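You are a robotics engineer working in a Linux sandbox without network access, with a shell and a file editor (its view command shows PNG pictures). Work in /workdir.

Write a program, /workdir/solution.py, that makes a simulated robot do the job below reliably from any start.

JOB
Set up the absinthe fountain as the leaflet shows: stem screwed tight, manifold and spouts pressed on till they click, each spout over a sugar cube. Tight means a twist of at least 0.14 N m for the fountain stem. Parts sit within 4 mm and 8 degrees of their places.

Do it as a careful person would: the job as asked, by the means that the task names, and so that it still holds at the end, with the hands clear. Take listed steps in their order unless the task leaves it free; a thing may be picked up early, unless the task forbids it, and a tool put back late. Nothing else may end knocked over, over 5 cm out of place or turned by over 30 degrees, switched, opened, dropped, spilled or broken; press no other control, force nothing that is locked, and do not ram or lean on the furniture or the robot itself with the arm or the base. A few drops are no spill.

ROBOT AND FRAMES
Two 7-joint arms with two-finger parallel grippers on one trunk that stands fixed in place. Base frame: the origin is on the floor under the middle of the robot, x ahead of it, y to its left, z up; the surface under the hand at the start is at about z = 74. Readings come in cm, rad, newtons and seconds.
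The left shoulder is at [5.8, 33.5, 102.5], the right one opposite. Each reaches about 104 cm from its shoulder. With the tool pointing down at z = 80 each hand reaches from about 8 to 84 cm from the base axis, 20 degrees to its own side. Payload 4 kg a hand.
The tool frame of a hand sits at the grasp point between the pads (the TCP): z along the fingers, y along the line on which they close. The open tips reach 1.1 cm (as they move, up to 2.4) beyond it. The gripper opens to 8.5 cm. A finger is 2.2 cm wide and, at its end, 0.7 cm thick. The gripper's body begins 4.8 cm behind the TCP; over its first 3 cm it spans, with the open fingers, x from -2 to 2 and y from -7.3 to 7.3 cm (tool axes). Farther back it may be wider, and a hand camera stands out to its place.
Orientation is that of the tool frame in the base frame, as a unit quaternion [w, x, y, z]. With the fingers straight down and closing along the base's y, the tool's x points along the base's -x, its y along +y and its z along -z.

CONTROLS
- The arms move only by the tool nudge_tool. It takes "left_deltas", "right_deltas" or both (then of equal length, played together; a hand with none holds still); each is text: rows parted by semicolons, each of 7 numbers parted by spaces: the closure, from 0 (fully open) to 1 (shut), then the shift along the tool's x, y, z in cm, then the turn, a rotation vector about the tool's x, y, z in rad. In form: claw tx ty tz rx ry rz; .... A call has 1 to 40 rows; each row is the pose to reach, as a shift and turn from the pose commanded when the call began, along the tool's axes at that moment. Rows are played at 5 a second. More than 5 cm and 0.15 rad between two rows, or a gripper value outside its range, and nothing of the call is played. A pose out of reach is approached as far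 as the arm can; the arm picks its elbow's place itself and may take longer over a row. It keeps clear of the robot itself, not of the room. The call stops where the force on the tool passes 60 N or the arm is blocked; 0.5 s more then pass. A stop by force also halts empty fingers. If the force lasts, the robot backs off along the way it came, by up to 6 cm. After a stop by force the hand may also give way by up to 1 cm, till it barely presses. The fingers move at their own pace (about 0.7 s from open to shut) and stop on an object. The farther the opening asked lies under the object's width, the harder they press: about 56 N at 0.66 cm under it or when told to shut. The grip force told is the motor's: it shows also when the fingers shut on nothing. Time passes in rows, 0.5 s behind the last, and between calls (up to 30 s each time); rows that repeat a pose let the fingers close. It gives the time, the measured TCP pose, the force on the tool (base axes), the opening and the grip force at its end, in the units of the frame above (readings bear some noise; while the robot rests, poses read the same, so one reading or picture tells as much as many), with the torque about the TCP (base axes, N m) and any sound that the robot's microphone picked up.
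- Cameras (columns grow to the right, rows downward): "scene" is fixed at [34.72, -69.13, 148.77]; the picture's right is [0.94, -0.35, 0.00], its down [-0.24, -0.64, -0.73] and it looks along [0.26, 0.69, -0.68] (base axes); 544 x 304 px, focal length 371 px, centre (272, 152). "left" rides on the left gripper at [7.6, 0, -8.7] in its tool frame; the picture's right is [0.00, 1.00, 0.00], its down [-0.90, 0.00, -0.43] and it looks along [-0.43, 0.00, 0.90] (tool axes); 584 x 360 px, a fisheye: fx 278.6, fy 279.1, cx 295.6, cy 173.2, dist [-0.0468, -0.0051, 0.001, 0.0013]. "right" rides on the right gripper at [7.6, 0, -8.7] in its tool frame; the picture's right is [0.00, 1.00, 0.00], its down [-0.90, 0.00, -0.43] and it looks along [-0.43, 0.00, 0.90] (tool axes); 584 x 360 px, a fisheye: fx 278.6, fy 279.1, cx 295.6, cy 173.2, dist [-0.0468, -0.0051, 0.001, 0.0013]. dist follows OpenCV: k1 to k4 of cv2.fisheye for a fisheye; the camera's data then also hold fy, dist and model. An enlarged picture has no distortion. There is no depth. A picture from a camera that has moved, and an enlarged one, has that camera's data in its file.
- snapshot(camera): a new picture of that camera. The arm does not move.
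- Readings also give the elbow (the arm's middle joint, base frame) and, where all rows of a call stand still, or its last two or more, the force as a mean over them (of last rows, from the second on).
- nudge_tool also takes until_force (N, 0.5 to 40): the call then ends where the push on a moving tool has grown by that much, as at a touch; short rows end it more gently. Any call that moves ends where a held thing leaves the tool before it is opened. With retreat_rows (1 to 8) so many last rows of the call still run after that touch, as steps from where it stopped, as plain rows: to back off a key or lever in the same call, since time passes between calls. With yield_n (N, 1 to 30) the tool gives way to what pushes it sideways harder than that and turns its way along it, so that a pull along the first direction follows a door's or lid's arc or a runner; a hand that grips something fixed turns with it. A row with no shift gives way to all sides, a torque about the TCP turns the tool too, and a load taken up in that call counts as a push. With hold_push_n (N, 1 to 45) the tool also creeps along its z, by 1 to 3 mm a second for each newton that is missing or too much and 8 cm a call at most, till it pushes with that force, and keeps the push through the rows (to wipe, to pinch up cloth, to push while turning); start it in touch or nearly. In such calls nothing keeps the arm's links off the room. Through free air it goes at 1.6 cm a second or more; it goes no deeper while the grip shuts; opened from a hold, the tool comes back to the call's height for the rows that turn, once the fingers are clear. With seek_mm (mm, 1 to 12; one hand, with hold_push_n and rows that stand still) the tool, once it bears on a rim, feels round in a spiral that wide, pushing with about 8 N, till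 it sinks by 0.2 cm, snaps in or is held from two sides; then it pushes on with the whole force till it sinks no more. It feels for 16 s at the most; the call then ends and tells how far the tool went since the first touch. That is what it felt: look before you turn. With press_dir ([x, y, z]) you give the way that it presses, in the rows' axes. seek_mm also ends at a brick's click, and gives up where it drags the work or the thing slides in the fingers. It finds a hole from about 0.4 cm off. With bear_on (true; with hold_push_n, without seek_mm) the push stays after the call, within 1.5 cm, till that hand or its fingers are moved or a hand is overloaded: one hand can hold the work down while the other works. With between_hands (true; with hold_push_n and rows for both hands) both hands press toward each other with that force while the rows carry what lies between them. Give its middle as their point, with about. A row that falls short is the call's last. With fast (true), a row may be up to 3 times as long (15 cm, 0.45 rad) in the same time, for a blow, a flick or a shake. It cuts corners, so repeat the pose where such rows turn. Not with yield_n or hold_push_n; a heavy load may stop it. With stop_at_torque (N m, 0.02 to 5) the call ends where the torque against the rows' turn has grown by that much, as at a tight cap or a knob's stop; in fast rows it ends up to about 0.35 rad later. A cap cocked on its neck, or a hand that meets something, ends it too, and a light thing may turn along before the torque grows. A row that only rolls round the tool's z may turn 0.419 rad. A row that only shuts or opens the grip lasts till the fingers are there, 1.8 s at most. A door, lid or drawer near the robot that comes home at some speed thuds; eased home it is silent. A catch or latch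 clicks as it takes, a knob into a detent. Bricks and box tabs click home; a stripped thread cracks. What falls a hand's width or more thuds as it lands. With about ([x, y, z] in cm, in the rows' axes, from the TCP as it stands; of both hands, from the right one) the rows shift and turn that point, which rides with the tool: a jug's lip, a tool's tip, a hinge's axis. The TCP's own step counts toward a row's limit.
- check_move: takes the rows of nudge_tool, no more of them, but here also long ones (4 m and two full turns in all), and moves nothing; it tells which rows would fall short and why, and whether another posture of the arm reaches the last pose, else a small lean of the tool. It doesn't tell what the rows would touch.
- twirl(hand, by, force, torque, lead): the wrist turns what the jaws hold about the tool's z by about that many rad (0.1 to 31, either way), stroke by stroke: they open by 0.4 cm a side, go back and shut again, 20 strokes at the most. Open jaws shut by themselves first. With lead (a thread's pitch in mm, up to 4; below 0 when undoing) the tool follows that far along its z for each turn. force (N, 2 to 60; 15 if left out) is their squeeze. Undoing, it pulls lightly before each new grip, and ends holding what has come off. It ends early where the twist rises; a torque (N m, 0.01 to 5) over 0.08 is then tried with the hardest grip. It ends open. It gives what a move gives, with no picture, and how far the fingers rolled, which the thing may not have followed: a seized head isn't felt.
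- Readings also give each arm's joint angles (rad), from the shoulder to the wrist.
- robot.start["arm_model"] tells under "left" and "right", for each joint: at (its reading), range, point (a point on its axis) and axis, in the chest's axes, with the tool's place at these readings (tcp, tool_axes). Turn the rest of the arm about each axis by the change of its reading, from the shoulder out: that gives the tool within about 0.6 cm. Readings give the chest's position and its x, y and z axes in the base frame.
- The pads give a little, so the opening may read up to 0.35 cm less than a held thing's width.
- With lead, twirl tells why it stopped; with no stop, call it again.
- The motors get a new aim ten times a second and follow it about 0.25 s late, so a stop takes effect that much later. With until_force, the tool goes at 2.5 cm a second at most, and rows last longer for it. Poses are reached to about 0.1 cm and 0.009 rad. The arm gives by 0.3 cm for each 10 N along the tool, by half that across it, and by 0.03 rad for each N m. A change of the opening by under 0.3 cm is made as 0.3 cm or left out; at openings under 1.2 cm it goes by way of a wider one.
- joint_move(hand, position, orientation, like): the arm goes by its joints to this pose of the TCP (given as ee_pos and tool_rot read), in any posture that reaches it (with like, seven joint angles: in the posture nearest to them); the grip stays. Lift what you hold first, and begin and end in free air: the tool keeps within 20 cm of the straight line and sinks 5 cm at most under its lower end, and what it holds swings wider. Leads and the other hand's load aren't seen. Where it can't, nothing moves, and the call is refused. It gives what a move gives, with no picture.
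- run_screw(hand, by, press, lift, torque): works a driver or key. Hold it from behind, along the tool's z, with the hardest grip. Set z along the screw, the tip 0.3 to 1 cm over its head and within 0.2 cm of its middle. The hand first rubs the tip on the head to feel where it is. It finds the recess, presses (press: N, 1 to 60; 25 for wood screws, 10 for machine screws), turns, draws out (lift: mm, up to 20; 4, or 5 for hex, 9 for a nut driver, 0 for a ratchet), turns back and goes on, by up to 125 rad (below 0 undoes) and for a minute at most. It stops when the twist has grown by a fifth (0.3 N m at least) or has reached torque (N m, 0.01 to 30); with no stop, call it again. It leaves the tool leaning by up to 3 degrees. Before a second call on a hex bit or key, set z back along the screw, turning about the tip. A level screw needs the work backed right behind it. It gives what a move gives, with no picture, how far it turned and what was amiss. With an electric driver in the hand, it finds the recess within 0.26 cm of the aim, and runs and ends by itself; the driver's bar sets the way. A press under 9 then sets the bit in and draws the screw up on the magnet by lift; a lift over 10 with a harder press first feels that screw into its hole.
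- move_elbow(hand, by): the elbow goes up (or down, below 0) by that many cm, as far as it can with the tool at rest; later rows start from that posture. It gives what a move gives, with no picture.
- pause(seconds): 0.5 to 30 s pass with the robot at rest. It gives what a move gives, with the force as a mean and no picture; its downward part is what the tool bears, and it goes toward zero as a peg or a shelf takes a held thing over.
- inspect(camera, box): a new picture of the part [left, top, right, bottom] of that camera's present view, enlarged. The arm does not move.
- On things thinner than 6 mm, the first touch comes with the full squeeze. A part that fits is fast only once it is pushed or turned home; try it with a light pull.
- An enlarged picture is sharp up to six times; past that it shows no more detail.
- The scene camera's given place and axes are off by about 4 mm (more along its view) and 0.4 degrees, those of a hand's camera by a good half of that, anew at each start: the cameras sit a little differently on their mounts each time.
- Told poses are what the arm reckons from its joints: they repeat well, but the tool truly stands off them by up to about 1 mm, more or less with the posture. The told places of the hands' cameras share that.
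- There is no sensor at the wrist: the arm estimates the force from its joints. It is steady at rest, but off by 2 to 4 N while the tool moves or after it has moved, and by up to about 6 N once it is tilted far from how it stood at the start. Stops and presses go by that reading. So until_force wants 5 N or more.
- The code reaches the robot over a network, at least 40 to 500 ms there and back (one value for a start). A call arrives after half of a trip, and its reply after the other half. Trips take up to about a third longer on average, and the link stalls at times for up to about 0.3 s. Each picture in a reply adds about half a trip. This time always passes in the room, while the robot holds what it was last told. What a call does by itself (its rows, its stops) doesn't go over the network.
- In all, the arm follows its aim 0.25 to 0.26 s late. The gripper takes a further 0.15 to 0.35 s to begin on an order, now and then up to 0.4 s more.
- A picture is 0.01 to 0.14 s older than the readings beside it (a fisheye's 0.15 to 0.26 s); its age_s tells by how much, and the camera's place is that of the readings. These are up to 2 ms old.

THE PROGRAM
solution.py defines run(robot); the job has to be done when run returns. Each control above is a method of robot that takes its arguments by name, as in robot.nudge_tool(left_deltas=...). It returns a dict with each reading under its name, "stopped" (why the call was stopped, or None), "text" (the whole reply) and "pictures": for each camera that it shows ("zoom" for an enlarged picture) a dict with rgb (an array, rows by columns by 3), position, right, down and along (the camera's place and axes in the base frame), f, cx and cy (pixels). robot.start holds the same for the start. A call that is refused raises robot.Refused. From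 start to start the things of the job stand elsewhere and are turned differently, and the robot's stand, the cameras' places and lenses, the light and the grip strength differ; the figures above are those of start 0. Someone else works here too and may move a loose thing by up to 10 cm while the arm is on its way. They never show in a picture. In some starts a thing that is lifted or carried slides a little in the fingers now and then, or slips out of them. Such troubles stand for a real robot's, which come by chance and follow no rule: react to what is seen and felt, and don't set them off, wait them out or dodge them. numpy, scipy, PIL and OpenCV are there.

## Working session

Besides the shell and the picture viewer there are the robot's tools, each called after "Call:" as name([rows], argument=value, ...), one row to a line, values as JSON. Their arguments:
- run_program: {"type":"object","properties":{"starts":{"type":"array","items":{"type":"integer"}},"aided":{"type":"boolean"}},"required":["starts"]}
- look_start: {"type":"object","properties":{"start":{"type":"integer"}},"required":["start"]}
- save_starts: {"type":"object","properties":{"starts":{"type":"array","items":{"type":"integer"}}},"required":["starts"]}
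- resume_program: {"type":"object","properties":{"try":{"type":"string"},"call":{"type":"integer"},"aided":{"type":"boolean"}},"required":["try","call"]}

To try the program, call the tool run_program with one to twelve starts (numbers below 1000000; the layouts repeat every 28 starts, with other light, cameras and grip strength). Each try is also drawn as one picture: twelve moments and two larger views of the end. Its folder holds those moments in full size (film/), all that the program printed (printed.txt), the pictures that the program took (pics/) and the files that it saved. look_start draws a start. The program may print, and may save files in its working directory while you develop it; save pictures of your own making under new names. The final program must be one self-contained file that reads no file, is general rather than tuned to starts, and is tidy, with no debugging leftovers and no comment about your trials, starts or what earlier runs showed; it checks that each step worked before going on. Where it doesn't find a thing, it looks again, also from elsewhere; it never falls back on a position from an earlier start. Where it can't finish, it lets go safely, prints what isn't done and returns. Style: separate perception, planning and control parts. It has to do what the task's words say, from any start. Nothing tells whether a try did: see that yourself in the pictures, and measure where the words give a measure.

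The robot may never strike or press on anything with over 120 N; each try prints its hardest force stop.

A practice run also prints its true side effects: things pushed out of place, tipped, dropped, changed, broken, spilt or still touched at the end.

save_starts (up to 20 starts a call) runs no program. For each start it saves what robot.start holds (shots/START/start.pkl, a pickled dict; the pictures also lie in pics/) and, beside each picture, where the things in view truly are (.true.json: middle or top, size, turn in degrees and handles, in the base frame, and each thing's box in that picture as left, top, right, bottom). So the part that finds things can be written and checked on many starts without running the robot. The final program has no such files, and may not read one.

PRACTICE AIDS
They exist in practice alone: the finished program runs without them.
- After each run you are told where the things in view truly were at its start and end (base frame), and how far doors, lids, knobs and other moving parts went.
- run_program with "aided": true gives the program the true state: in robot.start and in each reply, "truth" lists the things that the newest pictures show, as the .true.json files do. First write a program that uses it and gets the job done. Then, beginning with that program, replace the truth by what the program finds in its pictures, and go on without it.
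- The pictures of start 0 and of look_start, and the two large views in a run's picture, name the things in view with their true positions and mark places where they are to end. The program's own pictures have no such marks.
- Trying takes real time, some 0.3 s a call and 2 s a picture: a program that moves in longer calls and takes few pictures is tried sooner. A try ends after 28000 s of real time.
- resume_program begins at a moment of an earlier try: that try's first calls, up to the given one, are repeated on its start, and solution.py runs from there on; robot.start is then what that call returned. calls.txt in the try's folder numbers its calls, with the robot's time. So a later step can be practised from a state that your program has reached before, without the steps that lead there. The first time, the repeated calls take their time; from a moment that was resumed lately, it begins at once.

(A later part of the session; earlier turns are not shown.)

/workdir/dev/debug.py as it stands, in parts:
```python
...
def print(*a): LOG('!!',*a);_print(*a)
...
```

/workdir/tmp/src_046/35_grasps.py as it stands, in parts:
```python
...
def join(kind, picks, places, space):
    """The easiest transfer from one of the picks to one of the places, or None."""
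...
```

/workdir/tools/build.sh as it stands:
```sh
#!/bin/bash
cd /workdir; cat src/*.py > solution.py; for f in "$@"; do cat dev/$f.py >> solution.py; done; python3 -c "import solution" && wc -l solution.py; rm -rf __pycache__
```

```bash
cd /workdir; grep -h " twirl " runs/04[45]*/log.txt | cut -c1-330 | head -12; grep -n twirl runs/046_start20/calls.txt; tools/build.sh debug
```

```text
#108 357.3 r twirl by=25 force=20 torque=0.25 lead=1.25 p=51.15 11.27 87.11 F=-1.0 0.8 1.1 g=4.08/0.1 fingers rolled: 15.708 | strokes: 6
#109 384.9 r twirl by=25 force=20 torque=0.25 lead=1.25 p=51.20 11.28 87.12 F=0.9 2.0 1.4 g=4.08/0.1 fingers rolled: 2.496 | strokes: 3 | stopped: the twist at the wrist rose to the torque asked for
#105 345.6 r twirl by=25 force=20 torque=0.25 lead=1.25 p=46.84 18.44 87.15 F=-1.8 -0.7 0.7 g=4.09/0.0 fingers rolled: 15.533 | strokes: 6
#106 381.8 r twirl by=25 force=20 torque=0.25 lead=1.25 p=46.82 18.42 87.12 F=-1.4 -0.6 -0.9 g=4.09/0.1 fingers rolled: 3.142 | strokes: 4 | stopped: the twist at the wrist rose to the torque asked for
#108 360.0 r twirl by=25 force=20 torque=0.25 lead=1.25 p=46.71 2.03 87.32 F=0.1 1.3 1.3 g=4.11/0.0 fingers rolled: 15.882 | strokes: 6
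#109 386.9 r twirl by=25 force=20 torque=0.25 lead=1.25 p=46.69 2.02 87.31 F=-1.0 0.5 2.4 g=4.11/0.1 fingers rolled: 2.496 | strokes: 3 | stopped: the twist at the wrist rose to the torque asked for
#125 388.2 l twirl by=25 force=20 torque=0.25 lead=1.25 p=57.49 20.81 87.13 F=0.8 0.3 0.3 g=4.12/0.0 fingers rolled: 16.057 | strokes: 6
#126 414.9 l twirl by=25 force=20 torque=0.25 lead=1.25 p=57.40 20.82 87.15 F=0.6 0.7 -2.1 g=4.08/0.1 fingers rolled: 2.496 | strokes: 3 | stopped: the twist at the wrist rose to the torque asked for
#105 342.0 l twirl by=25 force=20 torque=0.25 lead=1.25 p=70.69 15.07 87.22 F=-0.9 -1.6 -0.5 g=4.12/0.1 fingers rolled: 15.359 | strokes: 6
#106 378.5 l twirl by=25 force=20 torque=0.25 lead=1.25 p=70.72 15.08 87.17 F=0.1 -0.3 -1.2 g=4.12/0.0 fingers rolled: 3.368 | strokes: 4 | stopped: the twist at the wrist rose to the torque asked for
#104 327.7 l twirl by=25 force=20 torque=0.25 lead=1.25 p=43.56 13.11 86.98 F=-0.1 0.3 0.2 g=4.13/0.0 fingers rolled: 16.232 | strokes: 6
#105 354.5 l twirl by=25 force=20 torque=0.25 lead=1.25 p=43.58 13.13 86.91 F=0.8 0.2 0.0 g=4.13/0.0 fingers rolled: 2.496 | strokes: 3 | stopped: the twist at the wrist rose to the torque asked for
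108:108 312.3 s twirl
109:109 338.8 s twirl
2237 solution.py
```

Call:
run_program(starts=[20,48], aided=true)

```text
start 20: the program ran to its end; ended at 1022 s after 492 calls; force stops 0; side effects: none; picture: runs/047_start20/film.png
truly, at the start (base frame, cm): fountain base middle [47.2, 15.9, 75.5], turned 77.0 degrees; absinthe glass middle [31.7, 30.7, 78.4], turned -106.0 degrees; sugar grille middle [60.5, 26.5, 74.8], turned -146.0 degrees; sugar cube middle [66.2, -10.6, 76.8], turned -93.0 degrees; absinthe glass middle [56.0, 35.3, 78.4], turned -175.0 degrees; sugar grille middle [71.1, 52.3, 74.8], turned 73.0 degrees; sugar cube middle [66.4, -14.4, 76.8], turned -79.0 degrees; drip spout middle [33.0, -11.6, 74.7], turned 173.0 degrees; drip spout middle [71.1, 9.7, 74.7], turned 139.0 degrees; rubber seal middle [43.7, -8.9, 75.5], turned 133.0 degrees; water globe middle [73.7, -30.7, 79.5], turned -12.0 degrees; fountain lid middle [42.5, -29.9, 76.0], turned -17.0 degrees; fountain stem middle [61.3, 8.8, 75.6], turned -101.0 degrees; manifold middle [54.5, -9.5, 76.5], turned 38.0 degrees; spout block middle [65.1, -12.6, 75.0], turned -86.0 degrees
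truly, at the end (base frame, cm): fountain base middle [47.2, 15.9, 75.5], turned 76.0 degrees; absinthe glass middle [44.8, 6.4, 79.6], turned -134.0 degrees; sugar grille middle [49.8, 25.4, 84.1], turned -158.0 degrees; sugar cube middle [49.8, 25.5, 84.8], turned -102.0 degrees; absinthe glass middle [49.7, 25.4, 79.6], turned -173.0 degrees; sugar grille middle [44.9, 6.4, 84.1], turned 30.0 degrees; sugar cube middle [44.9, 6.4, 84.8], turned -13.0 degrees; drip spout middle [45.5, 9.6, 90.0], turned -104.0 degrees; drip spout middle [48.8, 22.2, 90.0], turned 76.0 degrees; rubber seal middle [47.2, 15.9, 90.9], turned 149.0 degrees; water globe middle [47.2, 16.0, 96.1], turned 34.0 degrees; fountain lid middle [47.2, 15.9, 102.9], turned 14.0 degrees; fountain stem middle [47.2, 15.9, 82.0], turned -88.0 degrees; manifold middle [47.2, 15.9, 89.3], turned 75.0 degrees; violet bottle middle [59.0, -67.5, 81.0], turned -60.0 degrees

start 48: the program ran to its end; ended at 1142 s after 521 calls; force stops 0; side effects: none; picture: runs/047_start48/film.png
truly, at the start (base frame, cm): fountain base middle [47.2, 15.8, 75.5], turned 77.0 degrees; absinthe glass middle [31.7, 30.7, 78.4], turned -106.0 degrees; sugar grille middle [60.5, 26.5, 74.8], turned -146.0 degrees; sugar cube middle [66.2, -10.6, 76.8], turned -93.0 degrees; absinthe glass middle [56.0, 35.3, 78.4], turned -175.0 degrees; sugar grille middle [71.1, 52.3, 74.8], turned 73.0 degrees; sugar cube middle [66.4, -14.4, 76.8], turned -79.0 degrees; drip spout middle [33.0, -11.6, 74.7], turned 173.0 degrees; drip spout middle [71.1, 9.7, 74.7], turned 139.0 degrees; rubber seal middle [43.7, -8.9, 75.5], turned 133.0 degrees; water globe middle [73.7, -30.7, 79.5], turned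 -12.0 degrees; fountain lid middle [42.5, -29.9, 76.0], turned -17.0 degrees; fountain stem middle [61.3, 8.8, 75.6], turned -101.0 degrees; manifold middle [54.5, -9.5, 76.5], turned 38.0 degrees; spout block middle [65.1, -12.6, 75.0], turned -86.0 degrees; fountain leaflet middle [87.5, 15.7, 87.3], turned -90.0 degrees
truly, at the end (base frame, cm): fountain base middle [47.2, 15.9, 75.5], turned 75.0 degrees; absinthe glass middle [44.9, 6.4, 79.6], turned -133.0 degrees; sugar grille middle [49.6, 25.4, 84.1], turned -158.0 degrees; sugar cube middle [49.7, 25.4, 84.8], turned -102.0 degrees; absinthe glass middle [49.6, 25.4, 79.6], turned -172.0 degrees; sugar grille middle [44.9, 6.4, 84.1], turned 30.0 degrees; sugar cube middle [44.9, 6.4, 84.8], turned -13.0 degrees; drip spout middle [45.6, 9.6, 90.0], turned -105.0 degrees; drip spout middle [48.9, 22.1, 90.0], turned 75.0 degrees; rubber seal middle [47.3, 15.8, 90.9], turned 150.0 degrees; water globe middle [47.3, 15.8, 96.1], turned 33.0 degrees; fountain lid middle [47.4, 15.9, 102.9], turned 14.0 degrees; fountain stem middle [47.2, 15.9, 82.0], turned -88.0 degrees; manifold middle [47.2, 15.9, 89.3], turned 75.0 degrees; violet bottle middle [59.0, -67.5, 81.0], turned -60.0 degrees
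Setback: the spout is no longer at the fingers.
```

```bash
cd /workdir; for s in 20 48; do grep " base s=\| twirl " runs/047_start$s/log.txt | cut -c1-235; done; cat > tmp/yw.py <<'EOF'
import glob,re,numpy as np
for f in sorted(glob.glob('/workdir/runs/04[01457]*/log.txt')):
    o=[]
    for l in open(f):
        m=re.search(r'sight_support/sight base .* yaw=(\S+) \| TRUE .* yaw=(\S+)',l)
        if m: o.append((float(m[1]),float(m[2])))
    if o:
        e=[(a-b+90)%180-90 for a,b in o];t=[(b-o[0][1]+90)%180-90 for a,b in o]
        print(f.split('/')[3][4:],'err',' '.join(f'{x:.1f}' for x in e[:6]),'| turned',' '.join(f'{x:.0f}' for x in t[:6]))
EOF
python3 tmp/yw.py
```

```text
#99    sight_support/sight base s=0.75 (was 0.39) moved 0.41 0.34 0.00 0.0deg c=47.27 15.89 75.50 tilt=0.0 yaw=77.3 | TRUE d=0.07 -0.01 0.00 tilt=0 yaw=77.0 z=[74.0, 77.0]
#100    sight_support/sight base s=0.65 (was 0.62) moved -0.09 0.01 0.00 0.0deg c=47.18 15.90 75.50 tilt=0.0 yaw=77.3 | TRUE d=-0.02 0.00 0.00 tilt=0 yaw=77.0 z=[74.0, 77.0]
#107 316.2 l twirl by=25 force=20 torque=0.25 lead=1.25 p=47.26 15.81 87.25 F=0.5 1.0 1.2 g=4.13/0.1 fingers rolled: 16.232 | strokes: 6
#108 343.0 l twirl by=25 force=20 torque=0.25 lead=1.25 p=47.24 15.90 87.29 F=-0.1 -0.7 1.3 g=4.13/0.1 fingers rolled: 2.496 | strokes: 3 | stopped: the twist at the wrist rose to the torque asked for
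#123    sight_support/sight base s=0.70 (was 0.46) moved 0.31 -0.09 0.00 0.0deg c=47.49 15.81 75.50 tilt=0.0 yaw=77.3 | TRUE d=0.29 -0.09 0.00 tilt=0 yaw=76.0 z=[74.0, 77.0]
#143    sight_support/sight base s=0.70 (was 0.44) moved -0.49 0.16 0.00 0.0deg c=47.00 15.97 75.50 tilt=0.0 yaw=77.3 | TRUE d=-0.20 0.07 0.00 tilt=0 yaw=76.0 z=[74.0, 77.0]
#251    sight_support/sight base s=0.69 (was 0.36) moved 0.12 -0.51 0.00 1.5deg c=47.12 15.46 75.50 tilt=0.0 yaw=75.8 | TRUE d=-0.08 -0.44 0.00 tilt=0 yaw=76.0 z=[74.0, 77.0]
#100    sight_support/sight base s=0.77 (was 0.57) moved -0.20 0.12 0.00 0.3deg c=47.21 15.90 75.50 tilt=0.0 yaw=77.4 | TRUE d=0.01 0.10 0.00 tilt=0 yaw=77.0 z=[74.0, 77.0]
#101    sight_support/sight base s=0.68 (was 0.63) moved -0.01 0.06 0.00 0.0deg c=47.19 15.96 75.50 tilt=0.0 yaw=77.4 | TRUE d=-0.01 0.16 0.00 tilt=0 yaw=77.0 z=[74.0, 77.0]
#108 318.0 l twirl by=25 force=20 torque=0.25 lead=1.25 p=47.24 15.79 87.00 F=-1.6 1.1 -0.2 g=4.11/0.1 fingers rolled: 16.232 | strokes: 6
#109 344.9 l twirl by=25 force=20 torque=0.25 lead=1.25 p=47.23 15.81 86.99 F=-0.6 1.9 -0.3 g=4.03/0.0 fingers rolled: 2.496 | strokes: 3 | stopped: the twist at the wrist rose to the torque asked for
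#124    sight_support/sight base s=0.73 (was 0.51) moved 0.29 -0.07 0.00 0.0deg c=47.48 15.89 75.50 tilt=0.0 yaw=77.4 | TRUE d=0.28 -0.01 0.00 tilt=0 yaw=75.0 z=[74.0, 77.0]
#147    sight_support/sight base s=0.73 (was 0.42) moved -0.69 -0.19 0.00 0.0deg c=46.79 15.70 75.50 tilt=0.0 yaw=77.4 | TRUE d=-0.41 -0.20 0.00 tilt=0 yaw=75.0 z=[74.0, 77.0]
#252    sight_support/sight base s=0.78 (was 0.46) moved 0.34 -0.05 0.00 1.9deg c=47.13 15.65 75.50 tilt=0.0 yaw=75.5 | TRUE d=-0.07 -0.25 0.00 tilt=0 yaw=75.0 z=[74.0, 77.0]
start64 err -0.1 -0.1 -0.1 -0.1 0.0 | turned 0 0 0 0 0
start65 err -0.5 -0.5 -0.5 -0.5 -0.8 | turned 0 0 0 0 0
start66 err -0.3 -0.3 0.7 0.7 -0.2 | turned 0 0 -1 -1 -1
start67 err -0.2 -0.2 -0.2 -0.2 -0.3 | turned 0 0 0 0 0
start68 err 0.2 0.2 0.2 0.2 0.2 | turned 0 0 0 0 0
start69 err 0.5 0.5 0.5 0.5 0.0 | turned 0 0 0 0 0
start84 err 0.1 0.1 0.1 0.1 0.4 | turned 0 0 0 0 0
start85 err -0.1 -0.1 -0.1 -0.1 -0.3 | turned 0 0 0 0 0
start69 err 0.2 0.2 0.2 0.2 0.3 | turned 0 0 0 0 0
start86 err 0.1 0.1 0.1 0.1 | turned 0 0 0 0
start87 err 0.1 0.1 1.1 1.1 0.6 | turned 0 0 -1 -1 -1
start88 err -0.1 -0.1 0.9 0.9 -0.5 | turned 0 0 -1 -1 -1
start89 err 0.2 0.2 0.2 0.2 0.4 | turned 0 0 0 0 0
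start90 err 0.0 0.0 1.0 1.0 0.6 | turned 0 0 -1 -1 -1
start91 err -0.3 -0.3 -0.3 -0.3 -0.2 | turned 0 0 0 0 0
start92 err 0.0 0.0 0.0 0.0 0.0 | turned 0 0 0 0 0
start112 err 0.2 0.2 0.2 0.2 0.4 | turned 0 0 0 0 0
start114 err 0.5 0.5 0.5 0.5 0.1 | turned 0 0 0 0 0
start116 err -0.2 -0.2 -0.2 -0.2 -0.7 | turned 0 0 0 0 0
start119 err -0.3 -0.3 0.7 0.7 -0.3 | turned 0 0 -1 -1 -1
start89 err 0.2 0.2 0.2 0.2 0.2 | turned 0 0 0 0 0
start92 err 0.0 0.0 1.0 1.0 -0.4 | turned 0 0 -1 -1 -1
start93 err -0.4 -0.4 -0.4 -0.4 -0.2 | turned 0 0 0 0 0
start94 err -0.4 -0.4 0.6 0.6 -0.1 | turned 0 0 -1 -1 -1
start113 err -0.2 -0.2 -0.2 -0.2 -0.2 | turned 0 0 0 0 0
start115 err 0.1 0.1 0.1 0.1 0.2 | turned 0 0 0 0 0
start117 err 0.5 0.5 0.5 0.5 0.2 | turned 0 0 0 0 0
start118 err -0.1 -0.1 -0.1 -0.1 0.3 | turned 0 0 0 0 0
start120 err -0.1 -0.1 0.9 0.9 0.0 | turned 0 0 -1 -1 -1
start121 err -0.6 -0.6 -0.6 -0.6 -0.6 | turned 0 0 0 0 0
start122 err -0.5 -0.5 0.5 0.5 -0.5 | turned 0 0 -1 -1 -1
start123 err -0.1 -0.1 0.9 0.9 0.1 | turned 0 0 -1 -1 -1
start20 err 0.3 0.3 1.3 1.3 -0.2 | turned 0 0 -1 -1 -1
start48 err 0.4 0.4 2.4 2.4 0.5 | turned 0 0 -2 -2 -2
```

```bash
cd /workdir; wc -l src/*.py; md5sum solution.py tmp/final_v1.py
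```

```text
   104 src/00_head.py
   278 src/10_shapes.py
   383 src/20_see.py
   203 src/30_plan.py
   322 src/35_grasps.py
   190 src/40_control.py
   238 src/45_place.py
   434 src/50_job.py
  2152 total
2e00beec6e8cdc0aae4d35474d7e5219  solution.py
6d06b463c0bfb6ac8ba388805628f403  tmp/final_v1.py
```

```bash
cd /workdir; cat src/50_job.py
```

```text
# ------------------------------------------------------------------ the job

@dataclass(eq=False)
class Seat:
    """Where a part belongs: at `place` on the part of the seat `support`.

    Put on lightly it stands `proud` above that; put on off centre by more than `play`, `rim` above it.
    The seat's `thing` is `firm` once it needs no more pressing, `seen` if it was seen to sit,
    and `done` once there is no more to do about it.
    """
    kind: Kind
    support: 'Seat'
    place: np.ndarray
    rim: float
    proud: float = 0.0
    play: float = 0.1
    thing: Thing = None
    firm: bool = False
    seen: bool = False
    done: bool = False

    @property
    def goal(self):
        """The part's pose: on its support as that was last seen, and square with the base."""
        if self.support is None:
            return self.thing.pose
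        pose = self.support.goal @ self.place
        pose[:3, 3] = apply(self.support.thing.pose, self.place[:3, 3])
        return pose

    @property
    def fast(self):
        """Whether the part would not come off again without pulling the fountain along."""
        return self.firm and self.kind in (STEM, *PRESS_LIMITS)

    def holds(self, pose):
        """Whether a part seen at this pose sits in the seat; a cube is judged more strictly the first time."""
        off = inverse(self.goal) @ pose
        x, y, z = apply(off, self.kind.middle) - self.kind.middle
        slack = 0.25 + 0.1 * self.seen if self.kind is CUBE else 0.55
        return (np.hypot(x, y) < slack and abs(z) < min(0.4, self.rim / 2)
                and tilt_of(off) < 0.09 and (self.kind is CUBE or abs(yaw_of(off)) < 0.12))


def leaflet_steps(base):
    """The seats in the order in which the leaflet fills them."""
    stem = Seat(STEM, base, shift(z=1.8), 1.2, 0.4)
    glasses = [Seat(GLASS, base, shift(side * RING_OFFSET, 0, 1.2), 0.6) for side in (1, -1)]
    grilles = [Seat(GRILLE, glass, shift(z=8.1), 0.7) for glass in glasses]
    cubes = [Seat(CUBE, grille, shift(z=0.75), 0.9) for grille in grilles]
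    manifold = Seat(MANIFOLD, stem, shift(z=11.05), 1.35, 0.15)
    socket = shift(SOCKET_OFFSET, 0, SOCKET_TOP + 0.05)
    spouts = [Seat(SPOUT, manifold, turn(z=yaw) @ socket, 1.45, 0.2, 0.07) for yaw in (0, np.pi)]
    seal = Seat(SEAL, manifold, shift(z=2.55), 2.45, 1.55, 0.055)
    globe = Seat(GLOBE, seal, shift(z=1.25), 1.75)
    lid = Seat(LID, globe, shift(z=10.2), 0.8)
    return [stem, *glasses, *grilles, *cubes, manifold, *spouts, seal, globe, lid]


SEARCH_SPIRAL = [0.6 * np.sqrt(k) * np.array([np.cos(2.4 * k), np.sin(2.4 * k)]) for k in range(40)]
TIGHTENING_TORQUE, THREAD_LEAD = 0.25, 1.25
PRESS_LIMITS = {MANIFOLD: 56, SPOUT: 45, SEAL: 34}
PUSH_LIMITS = {SPOUT: 26, SEAL: 19}
MOST_SETBACKS = 10


class Job:
    """Fills the seats one by one; after a setback it looks at the table again and goes on."""

    def __init__(self, robot):
        readings = dict(robot.start)
        self.hands = [Hand(robot, side, readings) for side in ('left', 'right')]
        self.by_arm = {hand.arm: hand for hand in self.hands}
        self.place = Workplace(self.hands)
        self.base = Seat(BASE, None, np.eye(4), 0)
        self.seats = leaflet_steps(self.base)
        self.misgivings = Counter()

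    # Moving parts about

    def close_in(self, hand, thing, tool):
        if not hand.approach(tool):
            raise Lost(thing, f'the {hand.side} hand met something on its way to the {thing.kind.name}')

    def pick(self, hand, thing, stance):
        thing.pose, grasp = stance.pose, stance.grasp
        hand.grip(grasp.opening)
        self.place.go(hand, stance.tool @ shift(z=-BACK))
        thing.pose = self.place.sight_loose(hand, thing)
        if np.linalg.norm(thing.pose[2, :3] - stance.pose[2, :3]) > 0.15:
            raise Trouble(f'the {thing.kind.name} lies otherwise than it seemed')
        hand.move(thing.pose @ grasp.pose @ shift(z=-NEAR))
        for short in (NEAR / 2, 0):
            self.close_in(hand, thing, thing.pose @ grasp.pose @ shift(z=-short))
            if not self.place.sight_between_fingers(hand, thing):
                raise Lost(thing, f'the {thing.kind.name} is no longer at the fingers')
        hand.take(thing, grasp)
        if thing.kind in HIDDEN_BY_FINGERS:
            hand.hold = shift(y=-(hand.hold @ grasp.pose)[1, 3]) @ hand.hold
        else:
            self.place.sight_between_fingers(hand, thing)
            hand.hold = inverse(hand.pose) @ thing.pose
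        way = plan_lift(hand.arm, hand.joints, self.place.space(), hand.gap, hand.load())
        hand.move(shift(*way) @ hand.aim, step=1.5)

    def put_down(self, hand, stance):
        """Sets the held thing down on the table."""
        self.place.go(hand, lifted(hand.tool_for(stance.pose), RISE))
        self.place.sight_held(hand)
        tool = hand.tool_for(stance.pose)
        if hand.approach(lifted(tool, 0.8)):
            hand.touch_down(lifted(tool, -0.15))
        hand.held.pose = stance.pose
        hand.release()
        hand.back_off()

    def set_aside(self, hand):
        self.put_down(hand, plan_setting_aside(hand.arm, hand.grasp, hand.held.kind, self.place.space()))

    def hand_over(self, give, take):
        giver, taker = self.by_arm[give.arm], self.by_arm[take.arm]
        thing = giver.held
        self.place.go(giver, giver.tool_for(give.pose))
        self.place.sight_held(giver)
        giver.move(giver.tool_for(give.pose))
        taker.grip(take.grasp.opening)
        taker.travel(take.tool @ shift(z=-BACK), self.place.space(taker))
        offered = Thing(thing.kind, thing.pose @ inverse(give.pose) @ take.pose)
        offered.pose = self.place.sight_offered(taker, offered)
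        taker.move(offered.pose @ take.grasp.pose @ shift(z=-NEAR))
        self.close_in(taker, offered, offered.pose @ take.grasp.pose)
        taker.take(offered, take.grasp)
        taker.held = thing
        giver.release()
        giver.back_off()
        self.place.sight_held(taker)
        return taker

    def easiest_pick(self, thing, *ignored):
        holds, space = itertools.product(self.by_arm, GRASPS[thing.kind]), self.place.space(without=(thing, *ignored))
        return min(stances(holds, thing.kind, thing.pose, space).values(), key=lambda stance: stance.cost, default=None)

    def rake_out(self, thing):
        """Pushes a thing toward free table with the shut fingertips."""
        plan = plan_rake(list(self.by_arm), thing, self.place.space(without=[thing]))
        if plan:
            arm, start, end = plan
            hand = self.by_arm[arm]
            hand.grip(0)
            self.place.go(hand, start @ shift(z=-BACK))
            if hand.approach(start):
                hand.approach(end)
            hand.back_off()
            raise Lost(thing, f'the {thing.kind.name} had to be pushed to where a hand gets at it')

    def make_room(self, thing):
        """For a thing that no hand seems to get at: looks closely, then moves what is in the way, or the thing."""
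        for hand in itertools.islice(self.place.viewpoints(thing), 1):
            thing.pose = self.place.sight_loose(hand, thing)
        if self.easiest_pick(thing):
            return
        for other in sorted(self.place.loose(*GRASPS), key=lambda other: distance(other.pose, thing.pose))[1:4]:
            stance = self.easiest_pick(thing, other) and self.easiest_pick(other)
            if stance:
                self.pick(self.by_arm[stance.arm], other, stance)
                self.set_aside(self.by_arm[stance.arm])
                return
        self.rake_out(thing)

    def bring(self, seat):
        """Gets a part into a hand that can fit it; returns the hand and its stance at the seat."""
        thing = min(self.place.loose(seat.kind), key=lambda thing: distance(thing.pose, seat.goal), default=None)
        if thing is None:
            self.place.take_stock()
            raise Trouble(f'a {seat.kind.name} had to be looked for again')
        if not self.easiest_pick(thing):
            self.make_room(thing)
        for _ in range(3):
            space = self.place.space(without=[thing])
            transfer = plan_transfer(list(self.by_arm), thing, seat.goal, space, self.misgivings)
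            self.misgivings.update({(stance.arm, stance.grasp) for stance in (transfer.pick, transfer.place)})
            hand = self.by_arm[transfer.pick.arm]
            self.pick(hand, thing, transfer.pick)
            if transfer.meeting:
                hand = self.hand_over(*transfer.meeting)
            if transfer.final:
                return hand, transfer.place
            self.put_down(hand, transfer.place)
        raise Trouble(f'the {thing.kind.name} does not get to its place')

    # Fitting

    def move_base(self, pose):
        """Takes it that the base, with all that is on it, stands at `pose`."""
        change, self.base.thing.pose = pose @ inverse(self.base.thing.pose), pose
        for seat in self.seats:
            if seat.thing:
                seat.thing.pose = seat.goal if seat.seen else change @ seat.thing.pose

    def sight_support(self, hand, seat, tool):
        """Looks past the held part at what it is to be put on."""
        place, base, support, point = self.place, self.base.thing, seat.support.thing, seat.goal[:3, 3]
        place.go(hand, plan_lookout(hand.arm, tool, point, place.space(), hand.gap, hand.load()))
        if seat.kind in (STEM, MANIFOLD):
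            pose = place.sight(hand, base, [0.35, 0.35, 0, 0, 0, 0.02])
            self.move_base(pose if support is base else base.pose @ turn(z=yaw_of(pose) - yaw_of(base.pose)))
        if support is base:
            self.move_base(place.sight(hand, base, [0.25, 0.25, 0, 0, 0, 0], point, 6.5))
        else:
            support.pose = place.sight(hand, support, resting_doubt(support, 0.25), support.top, 5.5)

    def push_in(self, hand, seat, tool, usual_touch):
        """Tells whether the held part has found its seat, and pushes it on if it fits tightly."""
        entered = height_over(hand.pose, tool) < (seat.proud + seat.rim) / 2
        if seat.kind is SEAL and (entered or hand.pose[2, 3] < usual_touch - 0.12):
            # Rubber hardly sinks in by itself; pushed while on the rim, it turns and leads the tool aside.
            hand.press(PUSH_LIMITS[SEAL], 0.2)
            deep = hand.pose[2, 3] < max(usual_touch, tool[2, 3] + seat.rim) - 0.7
            return deep and self.place.sight_held(hand, wary=True) and tilt_of(hand.held.pose) < 0.12
        if entered and seat.kind is SPOUT:
            hand.press(PUSH_LIMITS[SPOUT])
        return entered

    def insert(self, hand, seat, spin):
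        """Lowers the held part into its seat, and tells how high it stands; off the rim it tries again close by."""
        hand.move(lifted(hand.tool_for(seat.goal @ spin), RISE))
        hand.clicked, touches = False, []
        for offset in SEARCH_SPIRAL:
            if not self.place.sight_held(hand, wary=bool(touches)):
                raise Trouble(f'the {seat.kind.name} has turned between the fingers')
            tool = shift(*seat.play * offset) @ hand.tool_for(seat.goal @ spin)
            if not hand.approach(lifted(tool, seat.rim + 0.6)):
                raise Trouble(f'something is in the way of the {seat.kind.name}')
            hand.touch_down(lifted(tool, -0.2))
            if height_over(hand.pose, tool) > seat.rim + 0.3:
                hand.touch_down(lifted(tool, -0.2))
            usual_touch = np.median(touches[-5:] or [hand.pose[2, 3]])
            touches.append(hand.pose[2, 3])
            if self.push_in(hand, seat, tool, usual_touch):
                return max(0, height_over(hand.pose, tool))
            hand.withdraw(lifted(tool, seat.rim + 0.6))
        raise Trouble(f'the {seat.kind.name} does not go into its place')

    def screw(self, hand, seat, tool):
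        """Turns the stem down its thread till it is tight."""
        hand.move(lifted(tool, seat.proud), step=0.5)
        for _ in range(3):
            if hand.twirl(TIGHTENING_TORQUE, THREAD_LEAD):
                return True
        return False

    def put_on(self, seat):
        hand, stance = self.bring(seat)
        thing, spin = hand.held, inverse(seat.goal) @ stance.pose
        self.sight_support(hand, seat, stance.tool)
        height = self.insert(hand, seat, spin)
        hand.release()
        thing.pose = lifted(seat.goal, height)
        if seat.kind is STEM and not self.screw(hand, seat, seat.goal @ spin @ stance.grasp.pose):
            raise Trouble('the stem does not get tight')
        thing.fitted, seat.thing, seat.firm = True, thing, hand.clicked or seat.kind not in PRESS_LIMITS
        if seat.firm:
            thing.pose = seat.goal
        hand.back_off()

    def press_home(self, seat):
        """Presses a part home with the fingertips."""
        thing = seat.thing
        options = stances(itertools.product(self.by_arm, TOUCHES[seat.kind]), seat.kind, thing.pose,
                          self.place.space(without=[thing]))
        if not options:
            raise Trouble(f'no hand can press on the {seat.kind.name}')
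        hold, stance = min(options.items(), key=lambda option: option[1].cost + self.misgivings[option[0]]
                           + 0.02 * distance(self.by_arm[option[1].arm].pose, option[1].tool))
        self.misgivings[hold] += 1
        hand = self.by_arm[stance.arm]
        hand.grip(stance.grasp.opening)
        self.place.go(hand, lifted(stance.tool, RISE))
        pose = self.place.sight_fitted(hand, thing)
        if pose is None or tilt_of(pose) > 0.25:
            self.reject(seat, pose)
        x, y, _ = apply(pose, seat.kind.middle) - thing.middle
        hand.move(shift(x, y, 1.0) @ stance.tool)
        hand.clicked = False
        hand.press(PRESS_LIMITS[seat.kind])
        height = max(0, height_over(thing.pose, seat.goal) + height_over(hand.pose, stance.tool))
        seat.firm = hand.clicked or seat.kind is SEAL and height < 0.35
        thing.pose = lifted(seat.goal, 0 if seat.firm else height)
        hand.withdraw(lifted(hand.aim, RISE))

    def vacate(self, seat):
        """Takes it that a seat's part, and all that stood on it, is loose again."""
        for above in self.seats:
            if above.support is seat and above.thing:
                above.thing.missed = True
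                self.vacate(above)
        seat.thing.fitted = seat.firm = seat.seen = seat.done = False
        seat.thing = None

    def reject(self, seat, pose):
        """Takes it that a seat's part is loose again: at `pose`, or somewhere if that is None."""
        thing = seat.thing
        if pose is None:
            raise Lost(thing, f'the {thing.kind.name} does not show in its place')
        self.vacate(seat)
        thing.pose, thing.upset = pose, True
        raise Trouble(f'the {thing.kind.name} does not sit as it should')

    def sightings(self, seat):
        return self.place.sightings(seat.thing, seat.support.thing if seat.kind is CUBE else None)

    def look_over(self, seat):
        """Notes whether a part is seen to sit in its place; returns the pose it was last seen in, if any."""
        pose = None
        for pose in self.sightings(seat):
            if seat.holds(pose):
                seat.seen = True
                return pose
        seat.seen = False
        return pose

    def verify(self, seat):
        """Makes sure by sight that a part sits in its place; one that is fast is left as it is."""
        pose = self.look_over(seat)
        if not (seat.seen or seat.fast):
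            self.reject(seat, pose)

    def fill(self, seat):
        if seat.thing is None:
            self.put_on(seat)
        for _ in range(3):
            if not seat.firm:
                self.press_home(seat)
        self.verify(seat)
        seat.done = True
        self.misgivings.clear()

    # Getting ready, at the start and after a setback

    def get_clear(self, hand):
        """Takes a hand away from what it is close to."""
        if self.place.space(hand).clearance(hand.balls()) < 2.5:
            hand.withdraw(lifted(hand.aim, RISE) if hand.held else hand.aim @ shift(z=-BACK))

    def find_fountain(self):
        """Looks again for the base, for the parts on it that were missed and, if one is gone, for what it stood on."""
        base = self.base.thing
        loose = [thing for thing in self.place.things if not thing.fitted and not thing.missed]
        found = next((thing for overview in self.place.overviews(base.middle)
                      for thing in overview.identify({BASE: 1}, loose)), None)
        if found is None:
            raise Trouble('the base is not to be found')
        self.move_base(max(poses_alike(BASE, found.pose), key=lambda pose: pose[:3, 0] @ base.pose[:3, 0]))
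        for seat in reversed(self.seats):
            if seat.thing and seat.thing.missed:
                seat.thing.missed = next(self.sightings(seat), None) is None
                if seat.thing.missed:
                    self.vacate(seat)
                    seat.support.thing.missed = True
        base.missed = False

    def get_ready(self, afresh):
        """Sees to it that the hands are clear and empty, all things are known and the cameras are calibrated."""
        place = self.place
        for hand in sorted(self.hands, key=lambda hand: hand.held is not None):
            self.get_clear(hand)
            if hand.held is None:
                hand.grip(FULL_GAP)
        if any(thing.missed and thing.fitted for thing in place.things):
            self.find_fountain()
        place.look_for_missed(afresh)
        if self.base.thing is None:
            place.take_stock()
        for hand in self.hands:
            if hand.held:
                self.set_aside(hand)
        if self.base.thing is None:
            if not place.loose(BASE):
                raise Trouble('the base is not to be found')
            self.base.thing = place.loose(BASE)[0]
            self.base.thing.fitted = True
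        for hand in self.hands:
            if not hand.calibrated:
                place.calibrate(hand, self.misgivings)

    # The whole

    def work(self):
        """Fills the seats that are open, and at last looks whether each spout is over its cube.

        A setback may have upset a cube, so those that have no spout over them yet are checked anew.
        """
        cubes, spouts = ([seat for seat in self.seats if seat.kind is kind] for kind in (CUBE, SPOUT))
        for cube, spout in zip(cubes, spouts):
            cube.done &= spout.thing is not None
        for seat in self.seats:
            if not seat.done:
                self.fill(seat)
        for seat in cubes + spouts:
            self.look_over(seat)

    def finish(self):
        for hand in sorted(self.hands, key=lambda hand: hand.held is not None):
            with contextlib.suppress(Trouble):
                self.get_clear(hand)
                if hand.held:
                    self.set_aside(hand)
                self.place.park(hand)
        for seat in self.seats:
            if seat.thing is None:
                print(f'Not done: a {seat.kind.name} is not in its place.')
            elif not seat.firm:
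                print(f'Not done: a {seat.kind.name} is on but did not go home.')
            elif not seat.seen:
                print(f'Not sure: a {seat.kind.name} is on but was not seen to sit in its place.')

    def run(self):
        setbacks, in_a_row = Counter(), 0
        try:
            while in_a_row < MOST_SETBACKS:
                try:
                    self.get_ready(afresh=in_a_row % 4 == 3)
                    self.work()
                    break
                except Trouble as trouble:
                    print(f'Setback: {trouble}.')
                    step = sum(seat.done for seat in self.seats)
                    in_a_row = setbacks[step] = setbacks[step] + 1
        finally:
            self.finish()


def run(robot):
    Job(robot).run()
```

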